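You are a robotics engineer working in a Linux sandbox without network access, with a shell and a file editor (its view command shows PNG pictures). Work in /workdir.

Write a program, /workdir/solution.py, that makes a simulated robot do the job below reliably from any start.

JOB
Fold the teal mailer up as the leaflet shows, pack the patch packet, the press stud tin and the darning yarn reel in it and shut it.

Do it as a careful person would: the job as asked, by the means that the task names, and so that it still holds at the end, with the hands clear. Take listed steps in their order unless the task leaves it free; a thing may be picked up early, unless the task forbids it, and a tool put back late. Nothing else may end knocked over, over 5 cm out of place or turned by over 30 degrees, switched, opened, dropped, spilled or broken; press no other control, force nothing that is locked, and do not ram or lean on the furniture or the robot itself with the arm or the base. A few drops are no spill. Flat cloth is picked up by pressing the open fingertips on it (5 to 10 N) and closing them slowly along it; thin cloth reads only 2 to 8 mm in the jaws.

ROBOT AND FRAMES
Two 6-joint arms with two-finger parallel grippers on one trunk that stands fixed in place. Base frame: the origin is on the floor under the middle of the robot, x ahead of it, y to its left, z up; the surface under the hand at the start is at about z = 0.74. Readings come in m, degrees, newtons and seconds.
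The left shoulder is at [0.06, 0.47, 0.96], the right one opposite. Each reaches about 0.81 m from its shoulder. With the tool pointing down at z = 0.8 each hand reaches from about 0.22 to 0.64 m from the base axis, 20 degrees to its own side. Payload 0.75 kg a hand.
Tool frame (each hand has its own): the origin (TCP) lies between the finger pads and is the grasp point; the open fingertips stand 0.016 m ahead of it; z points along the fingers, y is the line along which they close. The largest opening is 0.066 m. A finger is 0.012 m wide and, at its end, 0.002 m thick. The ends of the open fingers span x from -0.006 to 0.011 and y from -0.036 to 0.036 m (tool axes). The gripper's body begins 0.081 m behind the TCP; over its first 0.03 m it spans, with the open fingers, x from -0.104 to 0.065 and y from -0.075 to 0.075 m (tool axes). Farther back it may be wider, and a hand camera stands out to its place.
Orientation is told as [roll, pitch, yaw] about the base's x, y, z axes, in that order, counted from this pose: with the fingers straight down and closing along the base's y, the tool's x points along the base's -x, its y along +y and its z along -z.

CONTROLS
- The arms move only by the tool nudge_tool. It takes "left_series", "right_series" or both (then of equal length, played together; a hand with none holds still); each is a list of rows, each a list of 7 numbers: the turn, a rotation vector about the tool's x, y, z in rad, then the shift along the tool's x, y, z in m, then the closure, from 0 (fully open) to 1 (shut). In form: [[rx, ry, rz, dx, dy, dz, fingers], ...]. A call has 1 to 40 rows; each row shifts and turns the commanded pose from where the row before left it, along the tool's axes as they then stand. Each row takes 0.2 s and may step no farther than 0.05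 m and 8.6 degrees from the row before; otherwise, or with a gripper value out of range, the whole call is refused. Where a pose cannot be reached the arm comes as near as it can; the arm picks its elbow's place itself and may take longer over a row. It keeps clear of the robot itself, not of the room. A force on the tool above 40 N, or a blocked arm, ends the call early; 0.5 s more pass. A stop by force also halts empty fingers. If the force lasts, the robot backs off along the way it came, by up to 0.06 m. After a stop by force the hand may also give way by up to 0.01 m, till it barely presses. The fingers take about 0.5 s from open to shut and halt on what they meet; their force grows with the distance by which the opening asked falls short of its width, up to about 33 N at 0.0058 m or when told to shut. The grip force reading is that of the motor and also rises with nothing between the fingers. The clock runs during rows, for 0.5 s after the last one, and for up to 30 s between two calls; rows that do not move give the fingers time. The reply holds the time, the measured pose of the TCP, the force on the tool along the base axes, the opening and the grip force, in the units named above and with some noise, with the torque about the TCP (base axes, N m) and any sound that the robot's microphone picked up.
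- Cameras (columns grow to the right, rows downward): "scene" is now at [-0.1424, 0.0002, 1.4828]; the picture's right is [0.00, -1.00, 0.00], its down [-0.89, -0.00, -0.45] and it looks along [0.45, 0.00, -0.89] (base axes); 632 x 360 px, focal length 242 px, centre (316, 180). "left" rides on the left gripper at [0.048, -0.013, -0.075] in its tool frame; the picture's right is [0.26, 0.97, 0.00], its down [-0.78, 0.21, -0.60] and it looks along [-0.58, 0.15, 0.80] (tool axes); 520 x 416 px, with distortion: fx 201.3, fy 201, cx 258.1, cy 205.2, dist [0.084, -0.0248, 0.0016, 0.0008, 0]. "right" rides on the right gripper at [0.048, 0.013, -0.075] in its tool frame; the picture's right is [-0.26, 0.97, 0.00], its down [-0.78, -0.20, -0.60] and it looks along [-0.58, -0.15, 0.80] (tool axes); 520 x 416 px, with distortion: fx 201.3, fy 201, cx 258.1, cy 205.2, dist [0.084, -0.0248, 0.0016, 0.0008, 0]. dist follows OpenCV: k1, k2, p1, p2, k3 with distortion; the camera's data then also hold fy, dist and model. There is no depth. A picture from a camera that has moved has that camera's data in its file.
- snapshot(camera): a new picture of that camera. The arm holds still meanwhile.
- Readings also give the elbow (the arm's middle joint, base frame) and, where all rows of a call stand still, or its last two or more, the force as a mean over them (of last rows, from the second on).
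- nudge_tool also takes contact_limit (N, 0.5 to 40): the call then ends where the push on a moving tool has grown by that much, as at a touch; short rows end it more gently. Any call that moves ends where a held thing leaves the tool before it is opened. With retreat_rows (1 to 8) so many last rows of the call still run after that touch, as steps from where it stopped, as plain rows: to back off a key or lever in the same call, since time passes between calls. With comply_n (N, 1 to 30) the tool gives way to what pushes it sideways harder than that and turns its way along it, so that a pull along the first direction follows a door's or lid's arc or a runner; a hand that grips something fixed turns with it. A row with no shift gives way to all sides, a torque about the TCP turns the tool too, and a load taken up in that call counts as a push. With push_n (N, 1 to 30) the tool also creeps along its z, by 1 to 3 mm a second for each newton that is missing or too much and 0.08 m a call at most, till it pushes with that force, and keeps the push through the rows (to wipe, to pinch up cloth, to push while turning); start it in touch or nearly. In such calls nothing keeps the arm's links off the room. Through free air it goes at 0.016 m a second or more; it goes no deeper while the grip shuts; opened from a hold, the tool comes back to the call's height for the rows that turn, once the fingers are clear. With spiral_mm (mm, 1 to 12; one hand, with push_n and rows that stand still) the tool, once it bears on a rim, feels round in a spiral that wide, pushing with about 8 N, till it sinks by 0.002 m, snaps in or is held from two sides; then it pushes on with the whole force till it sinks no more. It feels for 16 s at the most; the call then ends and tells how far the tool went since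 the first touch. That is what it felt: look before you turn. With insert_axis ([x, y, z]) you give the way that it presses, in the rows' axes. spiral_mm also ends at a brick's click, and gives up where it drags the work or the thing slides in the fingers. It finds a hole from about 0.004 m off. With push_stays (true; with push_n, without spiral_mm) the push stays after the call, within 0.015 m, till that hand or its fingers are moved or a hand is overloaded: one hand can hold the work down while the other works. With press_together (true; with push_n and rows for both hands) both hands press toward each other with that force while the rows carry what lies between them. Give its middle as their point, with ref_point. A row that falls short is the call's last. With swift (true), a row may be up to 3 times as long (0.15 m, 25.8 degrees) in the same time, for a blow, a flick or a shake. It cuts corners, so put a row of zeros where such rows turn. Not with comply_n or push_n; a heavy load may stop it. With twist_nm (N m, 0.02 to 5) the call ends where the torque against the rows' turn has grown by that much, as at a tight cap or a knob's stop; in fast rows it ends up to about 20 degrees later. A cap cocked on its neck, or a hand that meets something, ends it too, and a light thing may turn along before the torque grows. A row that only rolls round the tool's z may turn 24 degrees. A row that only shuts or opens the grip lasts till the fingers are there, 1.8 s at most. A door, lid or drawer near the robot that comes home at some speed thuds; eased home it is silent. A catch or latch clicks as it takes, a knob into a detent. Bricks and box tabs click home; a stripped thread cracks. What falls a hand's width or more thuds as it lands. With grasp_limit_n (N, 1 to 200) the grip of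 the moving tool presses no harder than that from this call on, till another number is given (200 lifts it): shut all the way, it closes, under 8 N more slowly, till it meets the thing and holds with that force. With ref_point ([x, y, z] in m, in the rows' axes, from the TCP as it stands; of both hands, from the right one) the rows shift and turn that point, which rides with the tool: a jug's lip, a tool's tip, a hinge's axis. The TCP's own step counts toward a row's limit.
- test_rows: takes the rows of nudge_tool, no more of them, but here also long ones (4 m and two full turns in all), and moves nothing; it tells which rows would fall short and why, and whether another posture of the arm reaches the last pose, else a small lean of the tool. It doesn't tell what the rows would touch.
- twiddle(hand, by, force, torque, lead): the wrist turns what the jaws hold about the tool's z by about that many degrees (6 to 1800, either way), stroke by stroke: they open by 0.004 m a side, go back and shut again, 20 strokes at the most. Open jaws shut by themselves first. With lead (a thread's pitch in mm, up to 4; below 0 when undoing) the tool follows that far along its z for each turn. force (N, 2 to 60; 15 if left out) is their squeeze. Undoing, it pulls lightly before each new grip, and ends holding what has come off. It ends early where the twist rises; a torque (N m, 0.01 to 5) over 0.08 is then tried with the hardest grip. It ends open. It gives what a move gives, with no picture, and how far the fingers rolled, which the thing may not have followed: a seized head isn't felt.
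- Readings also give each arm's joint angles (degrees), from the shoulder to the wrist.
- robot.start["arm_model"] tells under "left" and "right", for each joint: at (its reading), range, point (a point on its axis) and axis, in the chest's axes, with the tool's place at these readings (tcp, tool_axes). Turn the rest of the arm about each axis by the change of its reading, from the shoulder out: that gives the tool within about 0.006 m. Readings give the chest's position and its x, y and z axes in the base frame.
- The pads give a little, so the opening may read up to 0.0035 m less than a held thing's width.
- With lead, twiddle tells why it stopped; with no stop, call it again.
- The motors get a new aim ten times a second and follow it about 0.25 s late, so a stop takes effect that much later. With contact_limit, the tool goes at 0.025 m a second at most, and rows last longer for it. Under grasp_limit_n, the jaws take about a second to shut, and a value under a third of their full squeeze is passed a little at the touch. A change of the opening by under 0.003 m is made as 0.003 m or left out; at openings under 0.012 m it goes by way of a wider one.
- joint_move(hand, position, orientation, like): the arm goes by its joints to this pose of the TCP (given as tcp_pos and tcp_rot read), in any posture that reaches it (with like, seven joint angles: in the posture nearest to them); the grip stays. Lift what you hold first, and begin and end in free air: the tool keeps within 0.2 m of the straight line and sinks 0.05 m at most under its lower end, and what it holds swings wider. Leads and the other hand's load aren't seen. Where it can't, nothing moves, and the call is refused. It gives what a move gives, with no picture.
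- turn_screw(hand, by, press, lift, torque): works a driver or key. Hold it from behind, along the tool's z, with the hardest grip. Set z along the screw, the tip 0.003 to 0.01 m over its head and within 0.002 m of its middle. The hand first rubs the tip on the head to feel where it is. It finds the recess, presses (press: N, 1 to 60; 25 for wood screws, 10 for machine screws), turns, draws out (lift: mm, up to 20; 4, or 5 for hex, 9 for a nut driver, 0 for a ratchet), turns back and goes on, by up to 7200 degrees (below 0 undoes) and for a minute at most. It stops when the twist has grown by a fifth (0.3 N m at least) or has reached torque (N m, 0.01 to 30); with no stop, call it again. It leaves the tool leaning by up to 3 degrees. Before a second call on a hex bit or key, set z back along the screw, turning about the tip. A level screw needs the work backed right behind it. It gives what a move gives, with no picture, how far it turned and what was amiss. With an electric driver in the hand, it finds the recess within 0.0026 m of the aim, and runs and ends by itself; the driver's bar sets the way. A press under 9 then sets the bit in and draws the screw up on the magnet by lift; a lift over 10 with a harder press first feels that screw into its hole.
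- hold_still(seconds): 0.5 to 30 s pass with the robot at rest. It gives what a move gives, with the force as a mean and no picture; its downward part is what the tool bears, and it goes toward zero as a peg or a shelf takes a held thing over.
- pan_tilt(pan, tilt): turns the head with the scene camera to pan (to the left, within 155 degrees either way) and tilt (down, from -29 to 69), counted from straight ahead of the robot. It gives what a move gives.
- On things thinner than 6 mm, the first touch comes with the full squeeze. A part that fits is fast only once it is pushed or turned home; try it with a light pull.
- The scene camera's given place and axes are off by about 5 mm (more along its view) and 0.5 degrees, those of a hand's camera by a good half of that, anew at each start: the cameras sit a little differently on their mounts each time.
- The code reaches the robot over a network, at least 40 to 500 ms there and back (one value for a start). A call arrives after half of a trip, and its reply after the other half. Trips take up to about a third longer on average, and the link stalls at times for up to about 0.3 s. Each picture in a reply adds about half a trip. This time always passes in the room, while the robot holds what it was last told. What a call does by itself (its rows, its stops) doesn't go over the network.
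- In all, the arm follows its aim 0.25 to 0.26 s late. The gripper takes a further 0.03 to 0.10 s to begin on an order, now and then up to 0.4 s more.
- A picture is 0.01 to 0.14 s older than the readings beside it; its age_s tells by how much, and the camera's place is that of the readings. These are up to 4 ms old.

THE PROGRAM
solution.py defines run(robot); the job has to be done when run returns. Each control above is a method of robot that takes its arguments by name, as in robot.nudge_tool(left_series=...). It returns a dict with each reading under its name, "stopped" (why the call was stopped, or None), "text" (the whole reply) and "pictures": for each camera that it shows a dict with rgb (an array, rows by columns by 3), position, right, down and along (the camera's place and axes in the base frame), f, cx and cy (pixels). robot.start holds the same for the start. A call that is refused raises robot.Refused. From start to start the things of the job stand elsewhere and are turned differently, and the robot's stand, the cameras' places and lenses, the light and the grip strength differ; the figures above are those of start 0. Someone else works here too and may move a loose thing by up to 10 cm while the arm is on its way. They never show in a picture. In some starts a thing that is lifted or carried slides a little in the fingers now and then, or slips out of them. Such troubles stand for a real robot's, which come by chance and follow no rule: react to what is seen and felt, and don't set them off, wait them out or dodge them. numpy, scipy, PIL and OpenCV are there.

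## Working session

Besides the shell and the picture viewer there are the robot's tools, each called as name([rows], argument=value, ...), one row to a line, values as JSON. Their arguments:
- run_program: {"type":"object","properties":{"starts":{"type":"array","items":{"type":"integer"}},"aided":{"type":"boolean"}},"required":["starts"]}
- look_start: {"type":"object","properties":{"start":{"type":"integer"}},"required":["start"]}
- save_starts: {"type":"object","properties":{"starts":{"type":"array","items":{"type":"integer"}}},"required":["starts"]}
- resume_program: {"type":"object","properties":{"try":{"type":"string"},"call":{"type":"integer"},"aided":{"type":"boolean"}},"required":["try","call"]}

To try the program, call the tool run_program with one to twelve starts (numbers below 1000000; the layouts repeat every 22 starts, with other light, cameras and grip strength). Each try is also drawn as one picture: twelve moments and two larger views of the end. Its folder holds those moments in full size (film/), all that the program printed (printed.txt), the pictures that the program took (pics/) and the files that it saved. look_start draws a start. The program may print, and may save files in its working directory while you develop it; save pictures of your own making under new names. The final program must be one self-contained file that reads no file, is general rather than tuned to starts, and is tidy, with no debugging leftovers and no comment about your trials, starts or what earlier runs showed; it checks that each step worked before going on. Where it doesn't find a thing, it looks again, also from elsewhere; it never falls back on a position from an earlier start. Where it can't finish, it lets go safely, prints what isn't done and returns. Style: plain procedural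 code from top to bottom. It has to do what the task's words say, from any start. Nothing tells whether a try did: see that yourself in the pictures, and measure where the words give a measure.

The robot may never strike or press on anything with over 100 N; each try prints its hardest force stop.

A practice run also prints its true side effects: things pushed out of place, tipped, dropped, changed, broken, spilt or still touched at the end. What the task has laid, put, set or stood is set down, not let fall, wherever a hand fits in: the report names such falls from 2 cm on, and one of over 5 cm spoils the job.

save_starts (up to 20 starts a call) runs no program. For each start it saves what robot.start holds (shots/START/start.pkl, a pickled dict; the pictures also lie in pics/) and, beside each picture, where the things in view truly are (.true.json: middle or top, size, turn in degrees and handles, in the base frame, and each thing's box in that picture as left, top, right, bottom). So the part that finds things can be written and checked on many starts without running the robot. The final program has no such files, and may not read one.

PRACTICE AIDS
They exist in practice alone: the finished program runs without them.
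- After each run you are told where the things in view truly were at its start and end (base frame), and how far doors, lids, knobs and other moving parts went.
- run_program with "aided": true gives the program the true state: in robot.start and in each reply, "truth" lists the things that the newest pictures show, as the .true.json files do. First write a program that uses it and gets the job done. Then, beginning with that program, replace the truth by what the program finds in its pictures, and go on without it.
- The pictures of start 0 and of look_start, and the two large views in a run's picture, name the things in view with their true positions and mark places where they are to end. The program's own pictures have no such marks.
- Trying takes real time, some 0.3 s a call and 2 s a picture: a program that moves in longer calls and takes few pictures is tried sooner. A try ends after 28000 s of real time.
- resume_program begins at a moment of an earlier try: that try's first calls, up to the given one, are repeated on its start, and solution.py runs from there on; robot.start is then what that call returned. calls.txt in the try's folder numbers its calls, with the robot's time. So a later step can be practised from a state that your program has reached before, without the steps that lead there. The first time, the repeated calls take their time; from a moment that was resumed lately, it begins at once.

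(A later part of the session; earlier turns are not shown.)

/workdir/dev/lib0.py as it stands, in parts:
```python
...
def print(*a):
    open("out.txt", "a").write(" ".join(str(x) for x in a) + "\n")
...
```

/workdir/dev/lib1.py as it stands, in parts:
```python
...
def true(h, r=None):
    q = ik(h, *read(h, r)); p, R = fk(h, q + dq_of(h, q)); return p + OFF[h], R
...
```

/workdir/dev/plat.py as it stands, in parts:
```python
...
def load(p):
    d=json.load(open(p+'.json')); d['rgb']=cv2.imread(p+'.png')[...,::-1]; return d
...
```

```bash
cd /workdir && ls -la . dev runs
```

```text
.:
total 56
drwxr-xr-x  8 agent agent  4096 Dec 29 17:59 .
drwxr-xr-x 22 root  root   4096 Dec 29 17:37 ..
drwxr-xr-x  2 agent agent  4096 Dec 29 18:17 dev
drwxr-xr-x  2 agent agent  4096 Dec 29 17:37 pics
drwxr-xr-x 11 agent agent  4096 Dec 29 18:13 runs
-rw-r--r--  1 agent agent  1186 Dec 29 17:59 sh.py
drwxr-xr-x 22 agent agent  4096 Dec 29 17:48 shots
-rw-r--r--  1 agent agent 11057 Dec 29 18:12 solution.py
drwxr-xr-x  3 agent agent  4096 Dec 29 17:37 start0
-rw-r--r--  1 agent agent  1060 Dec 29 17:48 tr.py
drwxr-xr-x  2 agent agent  4096 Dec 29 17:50 v

dev:
total 34684
drwxr-xr-x 2 agent agent     4096 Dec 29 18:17 .
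drwxr-xr-x 8 agent agent     4096 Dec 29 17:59 ..
-rw-r--r-- 1 agent agent     1309 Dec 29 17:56 armerr.py
-rw-r--r-- 1 agent agent     1101 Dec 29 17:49 e1.py
-rw-r--r-- 1 agent agent      953 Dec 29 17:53 e2.py
-rw-r--r-- 1 agent agent     1060 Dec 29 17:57 e3.py
-rw-r--r-- 1 agent agent      902 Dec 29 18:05 e4.py
-rw-r--r-- 1 agent agent     1220 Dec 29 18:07 e5.py
-rw-r--r-- 1 agent agent     1156 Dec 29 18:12 e6.py
-rw-r--r-- 1 agent agent      985 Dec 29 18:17 edge.py
-rw-r--r-- 1 agent agent 35436293 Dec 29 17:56 fits.pkl
-rw-r--r-- 1 agent agent     4455 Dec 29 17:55 flatfit.py
-rw-r--r-- 1 agent agent      972 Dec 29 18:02 fric.py
-rw-r--r-- 1 agent agent      470 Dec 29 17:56 half.py
-rw-r--r-- 1 agent agent     5815 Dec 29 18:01 lib0.py
-rw-r--r-- 1 agent agent     4086 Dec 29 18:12 lib1.py
-rw-r--r-- 1 agent agent      920 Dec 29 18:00 plat.py
-rw-r--r-- 1 agent agent      899 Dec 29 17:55 rect.py

runs:
total 44
drwxr-xr-x 11 agent agent 4096 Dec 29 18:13 .
drwxr-xr-x  8 agent agent 4096 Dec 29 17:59 ..
drwxr-xr-x  3 agent agent 4096 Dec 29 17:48 002_start1
drwxr-xr-x  4 agent agent 4096 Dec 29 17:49 003_start6
drwxr-xr-x  4 agent agent 4096 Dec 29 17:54 004_start6
drwxr-xr-x  4 agent agent 4096 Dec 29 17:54 004_start9
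drwxr-xr-x  4 agent agent 4096 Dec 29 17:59 005_start6
drwxr-xr-x  4 agent agent 4096 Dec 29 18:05 006_start6
drwxr-xr-x  4 agent agent 4096 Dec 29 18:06 007_start6
drwxr-xr-x  4 agent agent 4096 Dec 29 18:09 008_start6
drwxr-xr-x  4 agent agent 4096 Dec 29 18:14 009_start6
```

```bash
cd /workdir && cat dev/lib0.py dev/lib1.py && cat sh.py
```

```text
import numpy as np, cv2, pickle, time
from scipy.spatial.transform import Rotation as Rot
np.set_printoptions(precision=4, suppress=True, linewidth=200)
R0 = np.diag([-1.0, 1.0, -1.0])
HANDS = ("left", "right")
SIDE = {"left": -1, "right": 1}
S = {}
def rv2m(v): return Rot.from_rotvec(v).as_matrix()
def m2rv(R): return Rot.from_matrix(R).as_rotvec()
def rx(a): return rv2m([np.radians(a), 0, 0])
def ry(a): return rv2m([0, np.radians(a), 0])
def rz(a): return rv2m([0, 0, np.radians(a)])
def unit(v): v = np.array(v, float); return v / np.linalg.norm(v)
def rpy(r, p, y): return rz(y) @ ry(p) @ rx(r) @ R0
def aim(az, tilt, roll=0):
    return rz(az) @ ry(-tilt) @ R0 @ rz(roll)
def fk(h, q):
    s = SIDE[h]
    R = rz(s * q[0]) @ ry(q[1]); p = np.array([0.06, -0.47 * s, 0.96]) + R @ [0.0595, 0, 0.3]
    R = R @ ry(q[2]); p = p + 0.3 * R[:, 2]
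    R = R @ rz(s * q[3]) @ ry(q[4]) @ rz(s * q[5])
    return p + 0.2 * R[:, 2], R
def ik(h, p, R):
    s = SIDE[h]
    w = np.array(p) - 0.2 * R[:, 2] - [0.06, -0.47 * s, 0.96]
    az = np.degrees(np.arctan2(w[1], w[0])); d = np.linalg.norm(w); a = np.hypot(0.0595, 0.3); off = np.degrees(np.arctan2(0.0595, 0.3))
    c = (d * d - a * a - 0.09) / (0.6 * a)
    if abs(c) > 1: return None
    e = np.arccos(c)
    q1 = np.degrees(np.arctan2(np.hypot(w[0], w[1]), w[2]) - np.arctan2(0.3 * np.sin(e), a + 0.3 * np.cos(e))) - off
    q2 = np.degrees(e) + off
    a3, a4, a5 = Rot.from_matrix((rz(az) @ ry(q1 + q2)).T @ R).as_euler("ZYZ", degrees=True)
    return np.array([s * az, q1, q2, s * a3, a4, s * a5])
def read(h, r=None):
    r = r or S["last"]
    return np.array(r[h + "_tcp_pos"], float), rpy(*r[h + "_tcp_rot"])
def init(robot):
    S["robot"] = robot; S["last"] = robot.start
    S["cmd"] = {h: read(h) for h in HANDS}
    S["grip"] = {h: float(np.clip(1 - robot.start[h + "_finger_gap"] / 0.066, 0, 1)) for h in HANDS}
    S["log"] = []
def rows_for(h, way, step=0.03, turn=7.0):
    p, R = S["cmd"][h]; g = S["grip"][h]; out = []
    for w in way:
        p1 = p if w[0] is None else np.array(w[0], float); R1 = R if w[1] is None else w[1]
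        g1 = w[2] if len(w) > 2 and w[2] is not None else g
        rv = m2rv(R.T @ R1)
        k = max(1, int(np.ceil(max(np.linalg.norm(p1 - p) / step, np.degrees(np.linalg.norm(rv)) / turn))))
        d = (p1 - p) / k
        for i in range(k):
            out.append([*(rv / k), *(R.T @ d), g1])
            R = R @ rv2m(rv / k)
        p, R, g = p1, R1, g1
        if ik(h, p, R) is None: print("UNREACHABLE", h, p)
    return out, (p, R), g
def show(tag="", hands=HANDS):
    r = S["last"]
    for h in hands:
        p, R = read(h); pc, Rc = S["cmd"][h]
        print(tag, h[0], "t", r["t"], "p", p, "err", ((p - pc) * 1000).round(1), "rerr", np.degrees(m2rv(R @ Rc.T)).round(1), "F", r[h + "_ft_force"], "gap", r[h + "_finger_gap"], r["stopped"] or "")
def move(left=None, right=None, step=0.03, turn=7.0, **kw):
    ser = {}
    for h, w in (("left", left), ("right", right)):
        if w is not None:
            ser[h], S["cmd"][h], S["grip"][h] = rows_for(h, w, step=step, turn=turn)
    n = max(len(v) for v in ser.values())
    for h in ser:
        ser[h] += [[0, 0, 0, 0, 0, 0, S["grip"][h]]] * (n - len(ser[h]))
    for i in range(0, n, 40):
        S["last"] = S["robot"].nudge_tool(**{h + "_series": [[float(x) for x in r] for r in v[i:i + 40]] for h, v in ser.items()}, **kw)
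        tx = S["last"]["text"].split("\n")
        for l in tx:
            if not l.startswith(("t:", "left_", "right_", "chest", "head pan", "left joints", "right joints")): print("   >>", l)
    return S["last"]
def snap(c):
    r = S["robot"].snapshot(camera=c)
    e = {k: v for k, v in S["last"].items() if k != "pictures"}
    e["cam"] = c; e["pic"] = r["pictures"][c]; e["truth"] = r.get("truth"); e["cmd"] = dict(S["cmd"])
    S["log"].append(e)
    if r.get("truth"):
        for t in r["truth"]: S.setdefault("T", {})[t["name"].replace("teal mailer ", "")] = t
    return r["pictures"][c]
def angles(c="scene"):
    snap(c)
    T = {t["name"].replace("teal mailer ", ""): t for t in S["log"][-1]["truth"]}
    m = T.get("teal mailer", {})
    print("   ANG", len(S["log"]) - 1, m.get("centre"), m.get("yaw"), m.get("tilt"), {k: t["now"] for k, t in T.items() if abs(t.get("now", 0)) > 0.5})
def box_truth():
    m = S["T"]["teal mailer"]
    S["B"] = (np.array([m["centre"][0], m["centre"][1], 0.74]), rz(m["yaw"]))
def W(x, y, z): return S["B"][0] + S["B"][1] @ [x, y, z]
def A(az, tilt, roll=0): return S["B"][1] @ aim(az, tilt, roll)
def done(): pickle.dump(S["log"], open("log.pkl", "wb"))
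def project(pic, P, pose=None):
    c, R = pose if pose is not None else campose(pic)
    Q = (np.asarray(P, float) - c) @ R
    z = np.maximum(Q[..., 2], 1e-4); x = Q[..., 0] / z; y = Q[..., 1] / z
    if pic.get("dist") is not None:
        k1, k2, p1, p2, _ = pic["dist"]; r2 = np.minimum(x * x + y * y, 3.0); g = 1 + k1 * r2 + k2 * r2 * r2
        x, y = x * g + 2 * p1 * x * y + p2 * (r2 + 2 * x * x), y * g + p1 * (r2 + 2 * y * y) + 2 * p2 * x * y
    return np.stack([pic["f"] * x + pic["cx"], pic.get("fy", pic["f"]) * y + pic["cy"]], -1)
def campose(pic):
    R = np.array([pic["right"], pic["down"], pic["along"]], float).T
    u, _, v = np.linalg.svd(R)
    return np.array(pic["position"], float), u @ v
_out = []
_print = print
def print(*a):
    open("out.txt", "a").write(" ".join(str(x) for x in a) + "\n")
def rays(pic, uv, pose=None):
    c, R = pose if pose is not None else campose(pic)
    uv = np.asarray(uv, float).reshape(-1, 1, 2)
    K = np.array([[pic["f"], 0, pic["cx"]], [0, pic.get("fy", pic["f"]), pic["cy"]], [0, 0, 1]])
    n = cv2.undistortPoints(uv, K, np.array(pic["dist"], float) if pic.get("dist") is not None else None)[:, 0]
    return c, np.c_[n, np.ones(len(n))] @ R.T
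CAL = {"left": np.array([-1.1, 0, -0.2, 3.5, 0, 1.1]), "right": np.array([-0.7, 0.5, -0.6, 1.7, 0.9, 1.0])}
OFF = {"left": np.array([1.1, -0.7, -1.2]) / 1000, "right": np.array([-0.5, 2.2, 0.9]) / 1000}
LAG = {h: np.array([[-0.15, -0.7, -0.2, 0.0, -0.25, -0.25], [0.2, 1.55, 0.6, 0.4, 0.3, 0.3]]) for h in HANDS}
def dq_of(h, q):
    p, R = fk(h, q); w = p - 0.2 * R[:, 2]; rr = np.hypot(w[0] - 0.06, abs(w[1]) - 0.47)
    d = CAL[h].copy(); d[1] += 4 * (rr - 0.45); d[2] -= 0.9 * (np.sin(np.radians(q[1] + q[2])) - 0.85); d[4] -= 1.5 * np.hypot(R[0, 2], R[1, 2]) * np.cos(np.radians(q[3]))
    return d
def true(h, r=None):
    q = ik(h, *read(h, r)); p, R = fk(h, q + dq_of(h, q)); return p + OFF[h], R
def motor_q(h, p, R):
    q = ik(h, p - OFF[h], R)
    if q is None: raise RuntimeError("unreachable %s %s" % (h, p))
    return q - dq_of(h, q)
def at(x, y, z, R, tp, g=None, n=None):
    return dict(p=W(x / 1000, y / 1000, z / 1000), R=R, tp=np.array(tp), g=g, n=n)
def atw(p, R, g=None, n=None):
    return dict(p=np.array(p, float), R=R, tp=np.zeros(3), g=g, n=n)
def wait(n=1, g=None): return dict(p=None, R=None, tp=np.zeros(3), g=g, n=n)
def go(left=None, right=None, step=0.025, turn=7.0, **kw):
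    ways = {h: w for h, w in (("left", left), ("right", right)) if w}
    D = S.setdefault("des", {}); DIR = S.setdefault("dir", {}); ser = {h: [] for h in ways}
    for h in ways:
        if h not in D: D[h] = true(h); DIR[h] = np.full(6, 0.5)
    for i in range(max(len(w) for w in ways.values())):
        seg = {}; n = 1
        for h, way in ways.items():
            w = way[i] if i < len(way) else wait()
            p, R = D[h]; a = p + R @ w["tp"]; b = a if w["p"] is None else w["p"]; rv = m2rv(R.T @ (R if w["R"] is None else w["R"]))
            seg[h] = (a, b, R, rv, w)
            n = max(n, w["n"] or 0, 0 if w["n"] else int(np.ceil(max(np.linalg.norm(b - a) / step, np.degrees(np.linalg.norm(rv)) / turn))))
        for h, (a, b, R, rv, w) in seg.items():
            g0 = S["grip"][h]; g1 = g0 if w["g"] is None else w["g"]
            q0 = motor_q(h, *D[h])
            for k in range(1, n + 1):
                Rk = R @ rv2m(rv * k / n); pk = a + (b - a) * k / n - Rk @ w["tp"]
                q = motor_q(h, pk, Rk); v = q - q0; q0 = q
                DIR[h] = np.clip(DIR[h] + v / 0.15, 0, 1)
                pc, Rc = fk(h, q - (DIR[h] * LAG[h][0] + (1 - DIR[h]) * LAG[h][1]))
                p0, R0c = S["cmd"][h]; d = R0c.T @ (pc - p0); r = m2rv(R0c.T @ Rc)
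                d *= min(1, 0.0495 / (np.linalg.norm(d) + 1e-12)); r *= min(1, 0.149 / (np.linalg.norm(r) + 1e-12))
                ser[h].append([*r, *d, g0 + (g1 - g0) * k / n]); S["cmd"][h] = (p0 + R0c @ d, R0c @ rv2m(r))
            D[h] = (pk, Rk); S["grip"][h] = g1
    n = len(next(iter(ser.values())))
    for i in range(0, n, 40):
        S["last"] = S["robot"].nudge_tool(**{h + "_series": [[float(x) for x in r] for r in v[i:i + 40]] for h, v in ser.items()}, **kw)
        for l in S["last"]["text"].split("\n"):
            if not l.startswith(("t:", "left_", "right_", "chest", "head pan", "left joints", "right joints")): print("   >>", l)
    return S["last"]
def where(h, tp):
    p, R = true(h); return S["B"][1].T @ (p + R @ tp - S["B"][0]) * 1000
def st(tag, h, tp):
    r = S["last"]; p, R = true(h); pc, Rc = S["des"][h]; Rb = S["B"][1]
    print(tag, h[0], "t", r["t"], "tip", where(h, tp).round(1), "err", (Rb.T @ (p + R @ tp - pc - Rc @ tp) * 1000).round(1), "F", (Rb.T @ r[h + "_ft_force"]).round(0), "gap", r[h + "_finger_gap"], r["stopped"] or "")
TIP = np.array([0.0, 0, 0.016]); YP = np.array([0.0, 0.033, 0.016]); YM = np.array([0.0, -0.033, 0.016])
PARK = {"left": atw([0.35, 0.33, 1.0], aim(-30, 0)), "right": atw([0.35, -0.33, 1.0], aim(30, 0))}
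def begin(robot):
    init(robot)
    go(left=[PARK["left"]], right=[PARK["right"]])
    robot.pan_tilt(pan=0, tilt=52)
    angles(); box_truth()
def ang(name, c="scene"):
    snap(c)
    T = {t["name"].replace("teal mailer ", ""): t for t in S["log"][-1]["truth"]}
    return T[name]["now"] if name in T else None
import sys,glob,os,cv2,numpy as np
# usage: sh.py run name1 name2 ... (prefixes in pics/; or film:NN) ; cols via c=N, scale s=
a=sys.argv[1:]; run=sorted(glob.glob('runs/'+a[0]+'*'))[-1]; cols=3; sc=1.0; fs=[]
allp=sorted(glob.glob(run+'/pics/*.png'))
for x in a[1:]:
    if x.startswith('c='): cols=int(x[2:])
    elif x.startswith('s='): sc=float(x[2:])
    elif x.startswith('film:'): fs+=sorted(glob.glob(run+'/film/'+x[5:]+'*'))
    elif x.startswith('#'):
        fs+=eval('allp[3:]['+x[1:]+']') if ':' in x else [allp[3:][int(x[1:])]]
    else: fs+=sorted(glob.glob(run+'/pics/'+x+'*.png'))
ims=[]
for f in fs:
    im=cv2.imread(f)
    if 'scene' in f or 'film' in f:
        h,w=im.shape[:2]; cx=w//2; cy=int(h*0.46); hw=int(w*0.2); hh=int(hw*0.8); im=im[cy-hh:cy+hh,cx-hw:cx+hw]
    else: im=im[::-1,::-1]
    im=cv2.resize(im,(int(520*sc),int(416*sc)),interpolation=cv2.INTER_CUBIC)
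    im=(255*(im/255.)**0.8).astype(np.uint8)
    cv2.putText(im,os.path.basename(f)[:-4],(4,16),0,0.55,(0,255,255),2); ims.append(im)
cols=min(cols,len(ims))
while len(ims)%cols: ims.append(ims[0]*0)
cv2.imwrite('v/a.png',np.vstack([np.hstack(ims[i:i+cols]) for i in range(0,len(ims),cols)]))
```

View /workdir/start0/pics/000_scene.png

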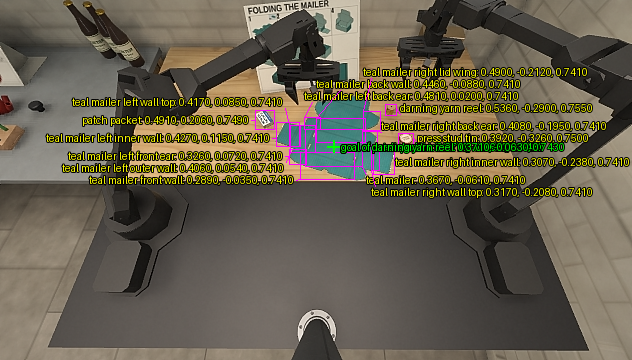

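```bash
cd /workdir && cat dev/e6.py dev/flatfit.py dev/armerr.py dev/half.py dev/plat.py; ls runs/009_start6 runs/009_start6/film runs/009_start6/pics | head -80
```

```text
def run(robot):
    begin(robot)
    Rr=A(160,30,0)
    go(right=[at(45,0,50,Rr,TIP,1.0),at(45,0,10,Rr,TIP),at(45,0,-3,Rr,TIP,n=3)]); st("press","right",TIP)
    for name,hinge,out,L,follow,push in [("left front ear",(-90,-78),(-1,0),47.3,1,4),("left back ear",(-90,78),(-1,0),47.3,0,3),("front wall",(-55,-54),(0,-1),57.5,0.5,5)]:
        angles(); box_truth()
        out=np.array(out,float); az=np.degrees(np.arctan2(-out[1],-out[0]))
        tp,ro=(YP,-90)
        if name=="front wall": tp,ro=(YM,90)
        def P(th,r,z0,tilt,n=None,g=None):
            a=np.radians(th); xy=np.array(hinge)+out*r*np.cos(a)
            return at(xy[0],xy[1],z0+r*np.sin(a),A(az,tilt,ro),tp,g,n)
        go(left=[P(0,L+12,60,5,g=0.0)]); go(left=[P(0,L+12,12,5),P(0,L+10,-6,5,3),wait()]); st("down","left",tp)
        z0=where("left",tp)[2]
        go(left=[P(0,L-push,z0-3,5,3),wait()]); st("in","left",tp)
        for th in (8,14,20,26,32,38,44):
            go(left=[P(th,L-push,z0+1,5-follow*th,2)]); st("%s %d -> %s"%(name,th,ang(name,"left")),"left",tp)
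        go(left=[P(30,L+25,z0,5,3),P(0,L+25,60,5)]); print("rest",ang(name,"left"))
    angles()
    done()
exec(open('/workdir/dev/lib0.py').read()); print=_print
from scipy.optimize import least_squares
import sys,os
HALF=[(0,-101.5),(7,-104.5),(10,-111.5),(90,-111.5),(118,-109),(137,-96),(137,-57),None,(137,-54),(151,-54),(151,-51),(214,-49),(214,49),(151,51),(151,54),(137,54),None,(137,57),(137,96),(118,109),(90,111.5),None,(90,116),(105,127),(118,145),(126,165),(126,198),(82,213),None,(76,217),(76,252),(71,263),(60,268),(0,268)]
if os.path.exists('dev/half.py'): exec(open('dev/half.py').read())
def samples():
    P=[];N=[]
    for a,b in zip(HALF[:-1],HALF[1:]):
        if a is None or b is None: continue
        a=np.array(a,float);b=np.array(b,float);l=np.linalg.norm(b-a)
        if l<4: continue
        k=max(1,int(l/4)); t=(b-a)/l
        for u in (np.arange(k)+.5)/k:
            for s in (1,-1):
                p=a+(b-a)*u; P.append([s*p[0]/1e3,p[1]/1e3,0.0028]); N.append([s*t[1],-t[0],0])
    return np.array(P),np.array(N)
def teal(rgb):
    f=rgb.astype(np.float32); return (f[...,1]-f[...,0])/(f[...,1]+f[...,0]+30)
def samp(im,uv): return cv2.remap(im,uv[...,0].astype(np.float32),uv[...,1].astype(np.float32),cv2.INTER_LINEAR,borderValue=float('nan'))
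def fit(pic,B):
    P,N=samples(); P=P@B[1].T+B[0]; N=N@B[1].T
    f=pic['rgb'].astype(np.float32); T=teal(pic['rgb']); G=cv2.GaussianBlur(f[...,1]-f[...,0],(0,0),0.6); V=f.max(2)
    c0,Rc=campose(pic); x=np.zeros(6)
    pose=lambda x:(c0+x[:3],rv2m(x[3:])@Rc)
    for rad in (25,18,12,8,5,4,4):
        uv=project(pic,P,pose(x)); n=project(pic,P+N*1e-4,pose(x))-uv; tt=project(pic,P+np.cross(N,[0,0,1])*1e-4,pose(x))-uv
        m=np.stack([tt[:,1],-tt[:,0]],1); m/=np.linalg.norm(m,axis=1)[:,None]+1e-12; m*=np.sign((m*n).sum(1))[:,None]
        s=np.arange(-rad-3,rad+3.01,0.5); Q=uv[:,None]+m[:,None]*s[None,:,None]
        t=samp(T,Q); v=samp(V,Q); g=samp(G,Q)
        d=g[:,5:-7]-g[:,7:-5]; ok=(t[:,:-12]>0.15)&(t[:,12:]<-0.02)&(v[:,12:]>70)
        d=np.where(ok,d,0); d=np.nan_to_num(d); k=d.argmax(1); i=np.arange(len(k)); good=(d[i,k]>5)&(k>0)&(k<d.shape[1]-1)&(((P-pose(x)[0])@pose(x)[1][:,2])>0.03)
        k=np.clip(k,1,d.shape[1]-2); gg=np.stack([g[i,k+o] for o in range(1,12)],1); mid=(gg[:,0]+np.maximum(gg[:,-1],-10))/2
        off=((np.clip((gg-gg[:,-1:]*0)/(gg[:,:1]+1e-3),0,1)).sum(1)-5.5)*0.5
        off=((np.clip((gg-gg[:,-1:])/(gg[:,:1]-gg[:,-1:]+1e-3),0,1)).sum(1)-5.5)*0.5
        tgt=uv+m*(s[k+6]+off)[:,None]; good&=np.isfinite(off)
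        r=lambda x:np.r_[((project(pic,P[good],pose(x))-tgt[good])*m[good]).sum(1),x[:3]/0.015,x[3:]/0.08]
        x=least_squares(r,x,loss='cauchy',f_scale=max(0.6,rad/6)).x
    e=r(x)[:-6]
    return pose(x),x,good.sum(),np.median(abs(e))
if __name__=='__main__':
  xs=np.arange(0,0.23,0.00025); ys=np.arange(0.28,-0.12,-0.00025)
  acc=0;wt=0;out=[]
  for run,B in (('004_start6',(np.array([0.371,-0.022,0.74]),rz(-92))),('004_start9',(np.array([0.392,-0.013,0.74]),rz(-88)))):
    L=pickle.load(open(f'runs/{run}/log.pkl','rb'))
    for e in L:
        pose,x,n,res=fit(e['pic'],B); h=e['cam']
        out.append((run,e,pose,n,res))
        if h!='scene':
            p,R=read(h,e); dR=rv2m(x[3:]); tip=pose[0]+dR@(p+0.016*R[:,2]-campose(e['pic'])[0])-(p+0.016*R[:,2])
            print(h[0],n,round(res,2),'tip',(tip*1000).round(1),'rot tool',np.degrees(R.T@x[3:]).round(1),e[h+'_joint angles'])
        else: print(n,res,x)
        if h=='scene' or n<90: continue
        for s in (1,-1):
            X,Y=np.meshgrid(xs*s,ys); P=np.stack([X,Y,X*0+0.0028],-1)@B[1].T+B[0]
            uv=project(e['pic'],P,pose).astype(np.float32); f=e['pic']['rgb']
            m=cv2.erode(((cv2.morphologyEx(f.max(2),cv2.MORPH_CLOSE,np.ones((9,9))))>95).astype(np.float32),np.ones((7,7)))
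            D=P-pose[0]; w=cv2.remap(m,uv[...,0],uv[...,1],cv2.INTER_LINEAR)*(0.1*abs(D[...,2])/np.linalg.norm(D,axis=2)**2)**5*(D@pose[1][:,2]>0.04)
            acc=acc+cv2.remap(f,uv[...,0],uv[...,1],cv2.INTER_CUBIC)*w[...,None]; wt=wt+w
  im=(acc/(wt[...,None]+1e-12)).astype(np.uint8).copy()
  for x in range(0,230,10): cv2.line(im,(x*4,0),(x*4,1600),(255,255,255),1) if x%50==0 else [cv2.circle(im,(x*4,y*4),1,(255,0,0),-1) for y in range(0,400,10)]
  for y in range(-100,280,50): cv2.line(im,(0,(280-y)*4),(920,(280-y)*4),(255,255,255),1); cv2.putText(im,str(y),(2,(280-y)*4-3),0,0.6,(0,0,0))
  cv2.imwrite('v/a.png',im[...,::-1]); pickle.dump([(r,{k:v for k,v in e.items()},p,n,res) for r,e,p,n,res in out],open('dev/fits.pkl','wb'))
exec(open('/workdir/dev/lib0.py').read()); print=_print
from scipy.optimize import least_squares
F=pickle.load(open('dev/fits.pkl','rb'))
for run in ('004_start6','004_start9'):
  for h in HANDS:
    D=[(e,p,n) for r,e,p,n,res in F if r==run and e['cam']==h and n>100]
    def res(x,mode):
        o=[]
        for e,(c,Rc),n in D:
            p,R=read(h,e); c0,R0c=campose(e['pic']); q=ik(h,p,R)
            tc=R.T@(c0-p); Rm=R.T@R0c
            dq=x[:6].copy()
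            if mode>0:
                w=p-0.2*R[:,2]; rr=np.hypot(w[0]-0.06,abs(w[1])-0.47)
                dq[1]+=x[15]*(rr-0.45)*10; dq[2]+=x[16]*(np.sin(np.radians(q[1]+q[2]))-0.85); dq[4]+=x[17]*np.hypot(R[0,2],R[1,2])*np.cos(np.radians(q[3])); dq[3]+=x[18]*np.hypot(R[0,2],R[1,2])*np.sin(np.radians(q[3]))
            p1,R1=fk(h,q+dq)
            cm=p1+R1@(tc+x[6:9]/1000)+x[12:15]/1000; Rcm=R1@rv2m(np.radians(x[9:12]))@Rm
            tt=R0c.T@(p+0.016*R[:,2]-c0)
            o.append(np.r_[((c+Rc@tt)-(cm+Rcm@tt))*1000,np.degrees(m2rv(Rc@Rcm.T))*2])
        return np.r_[np.ravel(o),x[:6]/3,x[6:9]/2,x[9:12]/0.3,x[12:15]/3,x[15:]/5]
    for mode in (0,1):
        s=least_squares(res,np.zeros(19),args=(mode,),loss='soft_l1'); r=s.fun[:len(D)*6].reshape(-1,6)
        print(run,h,mode,s.x.round(1),'rms',np.sqrt((r**2).mean(0)).round(1))
HALF=[(0,-101),(7,-104),(10.5,-111.5),(90,-111.5),None,(91,-109.7),(113,-108.7),(137.3,-95),(137.3,-61),None,(138,-55.5),(151.4,-55.5),None,(152,-51.8),(213.5,-48.3),(213.5,-39),None,(213.5,-18),(213.5,18),None,(213.5,39),(213.5,48.3),(152,51.8),None,(151.4,55.5),(138,55.5),None,(137.3,61),(137.3,95),(113,108.7),(91,109.7),None,(90,119.5),(99,124),(107,131),(116,142),(128.5,161),(128.5,193),(82,208),None,(76.5,217),(76.5,250),(72.5,260),(66,265.5),(57,268),(0,268)]
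exec(open('/workdir/dev/lib0.py').read()); print=_print
import json
def load(p):
    d=json.load(open(p+'.json')); d['rgb']=cv2.imread(p+'.png')[...,::-1]; return d
ims=[]
for p in ['runs/003_start6/pics/013_left','shots/1/pics/000_left','shots/2/pics/000_left','shots/6/pics/000_scene','shots/1/pics/000_scene','shots/2/pics/000_scene']:
    pic=load(p)
    xs=np.arange(0.35,0.05,-0.001); ys=np.arange(0.3,-0.2,-0.001)
    Y,X=np.meshgrid(ys,xs); uv=project(pic,np.stack([X,Y,X*0+0.74],-1)).astype(np.float32)
    im=cv2.remap(pic['rgb'],uv[...,0],uv[...,1],cv2.INTER_CUBIC); im=(255*(im/255.)**0.6).astype(np.uint8)
    for x in (0.1,0.15,0.2,0.25): cv2.line(im,(0,int((0.35-x)*1000)),(500,int((0.35-x)*1000)),(255,0,0),1); cv2.putText(im,str(x),(2,int((0.35-x)*1000)),0,0.4,(255,255,0))
    print(p,pic['position']); ims.append(im)
cv2.imwrite('v/a.png',np.vstack([np.hstack(ims[:3]),np.hstack(ims[3:])])[...,::-1])
runs/009_start6:
calls.txt
film
film.png
log.pkl
out.txt
pics
printed.txt
solution.py

runs/009_start6/film:
00_0s.png
01_4s.png
02_9s.png
03_21s.png
04_26s.png
05_31s.png
06_38s.png
07_42s.png
08_47s.png
09_58s.png
10_60s.png
11_60s.png

runs/009_start6/pics:
000_left.json
000_left.png
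000_right.json
000_right.png
000_scene.json
000_scene.png
003_scene.json
003_scene.png
005_scene.json
005_scene.png
011_left.json
011_left.png
013_left.json
013_left.png
015_left.json
015_left.png
017_left.json
017_left.png
020_left.json
020_left.png
022_left.json
022_left.png
024_left.json
024_left.png
026_left.json
026_left.png
027_scene.json
027_scene.png
033_left.json
033_left.png
035_left.json
035_left.png
037_left.json
037_left.png
039_left.json
039_left.png
042_left.json
042_left.png
044_left.json
044_left.png
046_left.json
046_left.png
048_left.json
048_left.png
049_scene.json
049_scene.png
055_left.json
055_left.png
057_left.json
057_left.png
060_left.json
060_left.png
062_left.json
062_left.png
064_left.json
```

View /workdir/runs/009_start6/film.png

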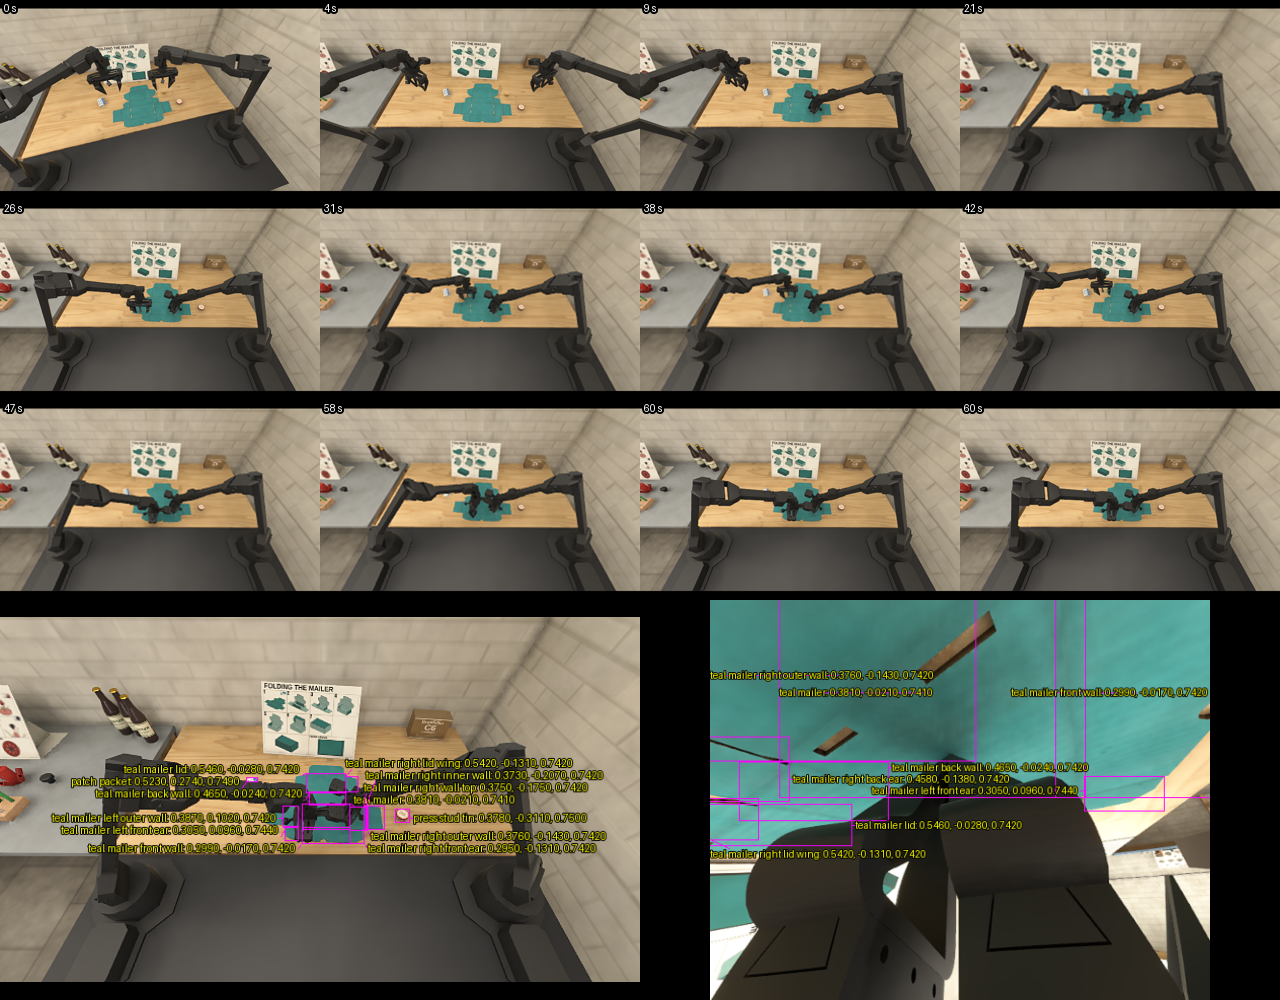

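```bash
cd /workdir && cat runs/009_start6/out.txt | cut -c1-170; cat runs/009_start6/printed.txt | head -30; python3 -c "
import json
d=json.load(open('shots/6/pics/000_scene.true.json'))
print(json.dumps(d)[:5000])"
```

```text
   ANG 0 [0.371, -0.022, 0.741] -92.0 0 {}
press r t 8.7 tip [37.3  2.8  6.5] err [-7.7  2.8  9.5] F [ 8. -7. 14.] gap 0.0 
   ANG 1 [0.374, -0.018, 0.741] -92.0 0 {}
down l t 13.8 tip [-145.3  -76.7   -1.7] err [2.  1.3 4.3] F [-15.  -9.  11.] gap 0.066 
in l t 15.2 tip [-137.7  -74.5   -2. ] err [-4.4  3.5  2.6] F [-18.  -8.   9.] gap 0.066 
left front ear 8 -> 10.2 l t 16.3 tip [-136.8  -74.7    5.7] err [-3.9  3.3  0.4] F [-17.  -8.   2.] gap 0.066 
left front ear 14 -> 16.1 l t 17.5 tip [-135.3  -74.8   10.5] err [-3.3  3.2  0.7] F [-18.  -8.   3.] gap 0.066 
left front ear 20 -> 4.6 l t 18.8 tip [-131.9  -74.9   16.2] err [-1.2  3.1  2.1] F [-17.  -6.   5.] gap 0.0658 
left front ear 26 -> 4.6 l t 20.1 tip [-128.1  -74.9   21.8] err [0.8 3.1 3.5] F [-18.  -9.   7.] gap 0.0655 
left front ear 32 -> 4.6 l t 21.3 tip [-124.8  -74.7   28.1] err [1.9 3.3 5.9] F [-16.  -7.   8.] gap 0.0655 
left front ear 38 -> 4.6 l t 22.6 tip [-120.3  -74.2   34.5] err [3.8 3.8 8.6] F [-18.  -9.  11.] gap 0.065 
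left front ear 44 -> 4.6 l t 23.8 tip [-116.3  -74.3   40.2] err [ 4.8  3.7 10.8] F [-16.  -8.  12.] gap 0.0653 
rest 4.6
   ANG 10 [0.374, -0.017, 0.741] -92.0 0 {'left front ear': 4.6}
down l t 30.0 tip [-145.4   78.7   -4.7] err [1.9 0.7 1.3] F [-14. -14.   6.] gap 0.066 
in l t 31.5 tip [-138.2   81.2   -5.2] err [-3.9  3.2  2.6] F [-19. -16.   9.] gap 0.066 
left back ear 8 -> 1.8 l t 32.5 tip [-138.1   79.1   -2.8] err [-4.2  1.1 -5.2] F [-2. -1. -8.] gap 0.066 
left back ear 14 -> 6.6 l t 33.8 tip [-137.6   79.3    1.3] err [-4.7  1.3 -5.7] F [-4. -1. -8.] gap 0.066 
left back ear 20 -> -0.0 l t 35.1 tip [-132.2   77.9    9.7] err [-0.5 -0.1 -1.7] F [ 8.  8. -7.] gap 0.066 
left back ear 26 -> -0.0 l t 36.3 tip [-130.7   77.7   11.7] err [-0.9 -0.3 -4. ] F [-2. -2. -7.] gap 0.066 
left back ear 32 -> -0.0 l t 37.6 tip [-128.7   77.9   15.9] err [-1.1 -0.1 -3.9] F [-2. -1. -8.] gap 0.066 
left back ear 38 -> -0.0 l t 38.8 tip [-125.3   77.6   19.5] err [-0.4 -0.4 -4.1] F [-2. -1. -7.] gap 0.066 
left back ear 44 -> -0.0 l t 40.1 tip [-120.2   79.8   28.7] err [1.7 1.8 1.6] F [-16. -16.   3.] gap 0.066 
rest -0.0
   ANG 19 [0.375, -0.017, 0.741] -92.0 0 {}
down l t 47.5 tip [ -53.5 -118.8   -3.4] err [1.5 2.7 2.6] F [-12.  -7.   6.] gap 0.066 
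in l t 48.9 tip [ -52.2 -110.9   -3.7] err [ 2.8 -4.4  2.7] F [-13. -12.   8.] gap 0.066 
front wall 8 -> 1.0 l t 50.0 tip [ -54.4 -104.1    3.2] err [ 0.6  1.9 -1.8] F [-12.  -8.   2.] gap 0.066 
front wall 14 -> 1.0 l t 51.3 tip [ -54.1 -104.    11.1] err [0.9 1.  0.8] F [-13.  -9.   4.] gap 0.066 
front wall 20 -> 1.0 l t 52.6 tip [ -53.7 -102.    16.7] err [1.3 1.3 1.1] F [-15. -10.   4.] gap 0.066 
front wall 26 -> 1.0 l t 53.9 tip [-54.2 -99.7  21.7] err [0.8 1.5 1. ] F [-16. -11.   4.] gap 0.066 
front wall 32 -> 1.0 l t 55.2 tip [ -53.9 -100.9   25.7] err [ 1.1 -2.4  0.3] F [-18. -14.   3.] gap 0.066 
front wall 38 -> 1.0 l t 56.5 tip [ -53.4 -101.4   29.5] err [ 1.6 -6.  -0.5] F [-18. -18.   4.] gap 0.066 
front wall 44 -> 1.0 l t 57.7 tip [ -52.9 -101.5   34.8] err [ 2.1 -9.8  0.7] F [-20. -23.   3.] gap 0.066 
rest 1.0
   ANG 28 [0.381, -0.021, 0.741] -93.0 0 {'front wall': 1.0, 'left front ear': 4.6}
{"time_s": 0.0, "things": [{"name": "teal mailer", "centre": [0.371, -0.022, 0.741], "size": [0.186, 0.108, 0.003], "yaw": -92.0, "tilt": 0, "foot_top_z": [0.74, 0.743], "box": [256, 187, 309, 220]}, {"name": "patch packet", "centre": [0.523, 0.274, 0.749], "size": [0.07, 0.044, 0.018], "yaw": 18.0, "tilt": 0, "foot_top_z": [0.74, 0.758], "box": [192, 176, 209, 195]}, {"name": "teal mailer inside", "top": [0.375, -0.022, 0.743], "size": [0.142, 0.081], "yaw": -92.0}, {"name": "press stud tin", "centre": [0.378, -0.311, 0.75], "size": [0.048, 0.048, 0.02], "yaw": -125.0, "tilt": 0, "foot_top_z": [0.74, 0.76], "box": [348, 178, 360, 191]}, {"name": "darning yarn reel", "centre": [0.505, -0.221, 0.755], "size": [0.034, 0.034, 0.03], "yaw": -123.0, "tilt": 0, "foot_top_z": [0.74, 0.77], "box": [319, 159, 327, 170]}, {"name": "teal mailer right front ear", "centre": [0.286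, -0.133, 0.741], "handles": [[0.289, -0.151, 0.741]], "moves": "turns", "axis": [-1.0, 0.03, 0.0], "pivot": [0.285, -0.109, 0.741], "now": -0.0, "shut_open": [90.0, 0.0], "box": [308, 208, 324, 223]}, {"name": "teal mailer right outer wall", "centre": [0.367, -0.144, 0.741], "moves": "turns", "axis": [-1.0, 0.03, 0.0], "pivot": [0.368, -0.115, 0.741], "now": -0.0, "shut_open": [90.0, 0.0], "box": [303, 184, 325, 210]}, {"name": "teal mailer right wall top", "centre": [0.367, -0.176, 0.741], "moves": "turns", "axis": [-1.0, 0.03, 0.0], "pivot": [0.367, -0.173, 0.741], "now": 0.0, "shut_open": [90.0, 0.0], "box": [318, 184, 326, 206]}, {"name": "teal mailer right inner wall", "centre": [0.366, -0.208, 0.741], "handles": [[0.365, -0.229, 0.741]], "moves": "turns", "axis": [-1.0, 0.03, 0.0], "pivot": [0.366, -0.18, 0.741], "now": 0.0, "shut_open": [90.0, 0.0], "box": [320, 182, 340, 206]}, {"name": "teal mailer left outer wall", "centre": [0.375, 0.101, 0.741], "moves": "turns", "axis": [1.0, -0.03, 0.0], "pivot": [0.374, 0.072, 0.741], "now": -0.0, "shut_open": [90.0, 0.0], "box": [240, 195, 258, 223]}, {"name": "teal mailer left front ear", "centre": [0.293, 0.094, 0.741], "handles": [[0.297, 0.113, 0.741]], "moves": "turns", "axis": [1.0, -0.03, 0.0], "pivot": [0.29, 0.071, 0.741], "now": -0.0, "shut_open": [90.0, 0.0], "box": [245, 220, 260, 235]}, {"name": "teal mailer left wall top", "centre": [0.376, 0.133, 0.741], "moves": "turns", "axis": [1.0, -0.03, 0.0], "pivot": [0.376, 0.13, 0.741], "now": 0.0, "shut_open": [90.0, 0.0], "box": [239, 199, 241, 223]}, {"name": "teal mailer right back ear", "centre": [0.449, -0.138, 0.741], "handles": [[0.445, -0.156, 0.741]], "moves": "turns", "axis": [-1.0, 0.03, 0.0], "pivot": [0.452, -0.114, 0.741], "now": 0.0, "shut_open": [90.0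, 0.0], "box": [300, 175, 314, 186]}, {"name": "teal mailer front wall", "centre": [0.288, -0.019, 0.741], "moves": "turns", "axis": [0.03, 1.0, 0.0], "pivot": [0.317, -0.02, 0.741], "now": 0.0, "shut_open": [90.0, 0.0], "box": [259, 210, 312, 234]}, {"name": "teal mailer left inner wall", "centre": [0.377, 0.165, 0.741], "handles": [[0.377, 0.186, 0.741]], "moves": "turns", "axis": [1.0, -0.03, 0.0], "pivot": [0.376, 0.136, 0.741], "now": 0.0, "shut_open": [90.0, 0.0], "box": [222, 199, 239, 225]}, {"name": "teal mailer left back ear", "centre": [0.456, 0.09, 0.741], "handles": [[0.453, 0.108, 0.741]], "moves": "turns", "axis": [1.0, -0.03, 0.0], "pivot": [0.457, 0.066, 0.741], "now": 0.0, "shut_open": [90.0, 0.0], "box": [243, 184, 257, 197]}]}
```

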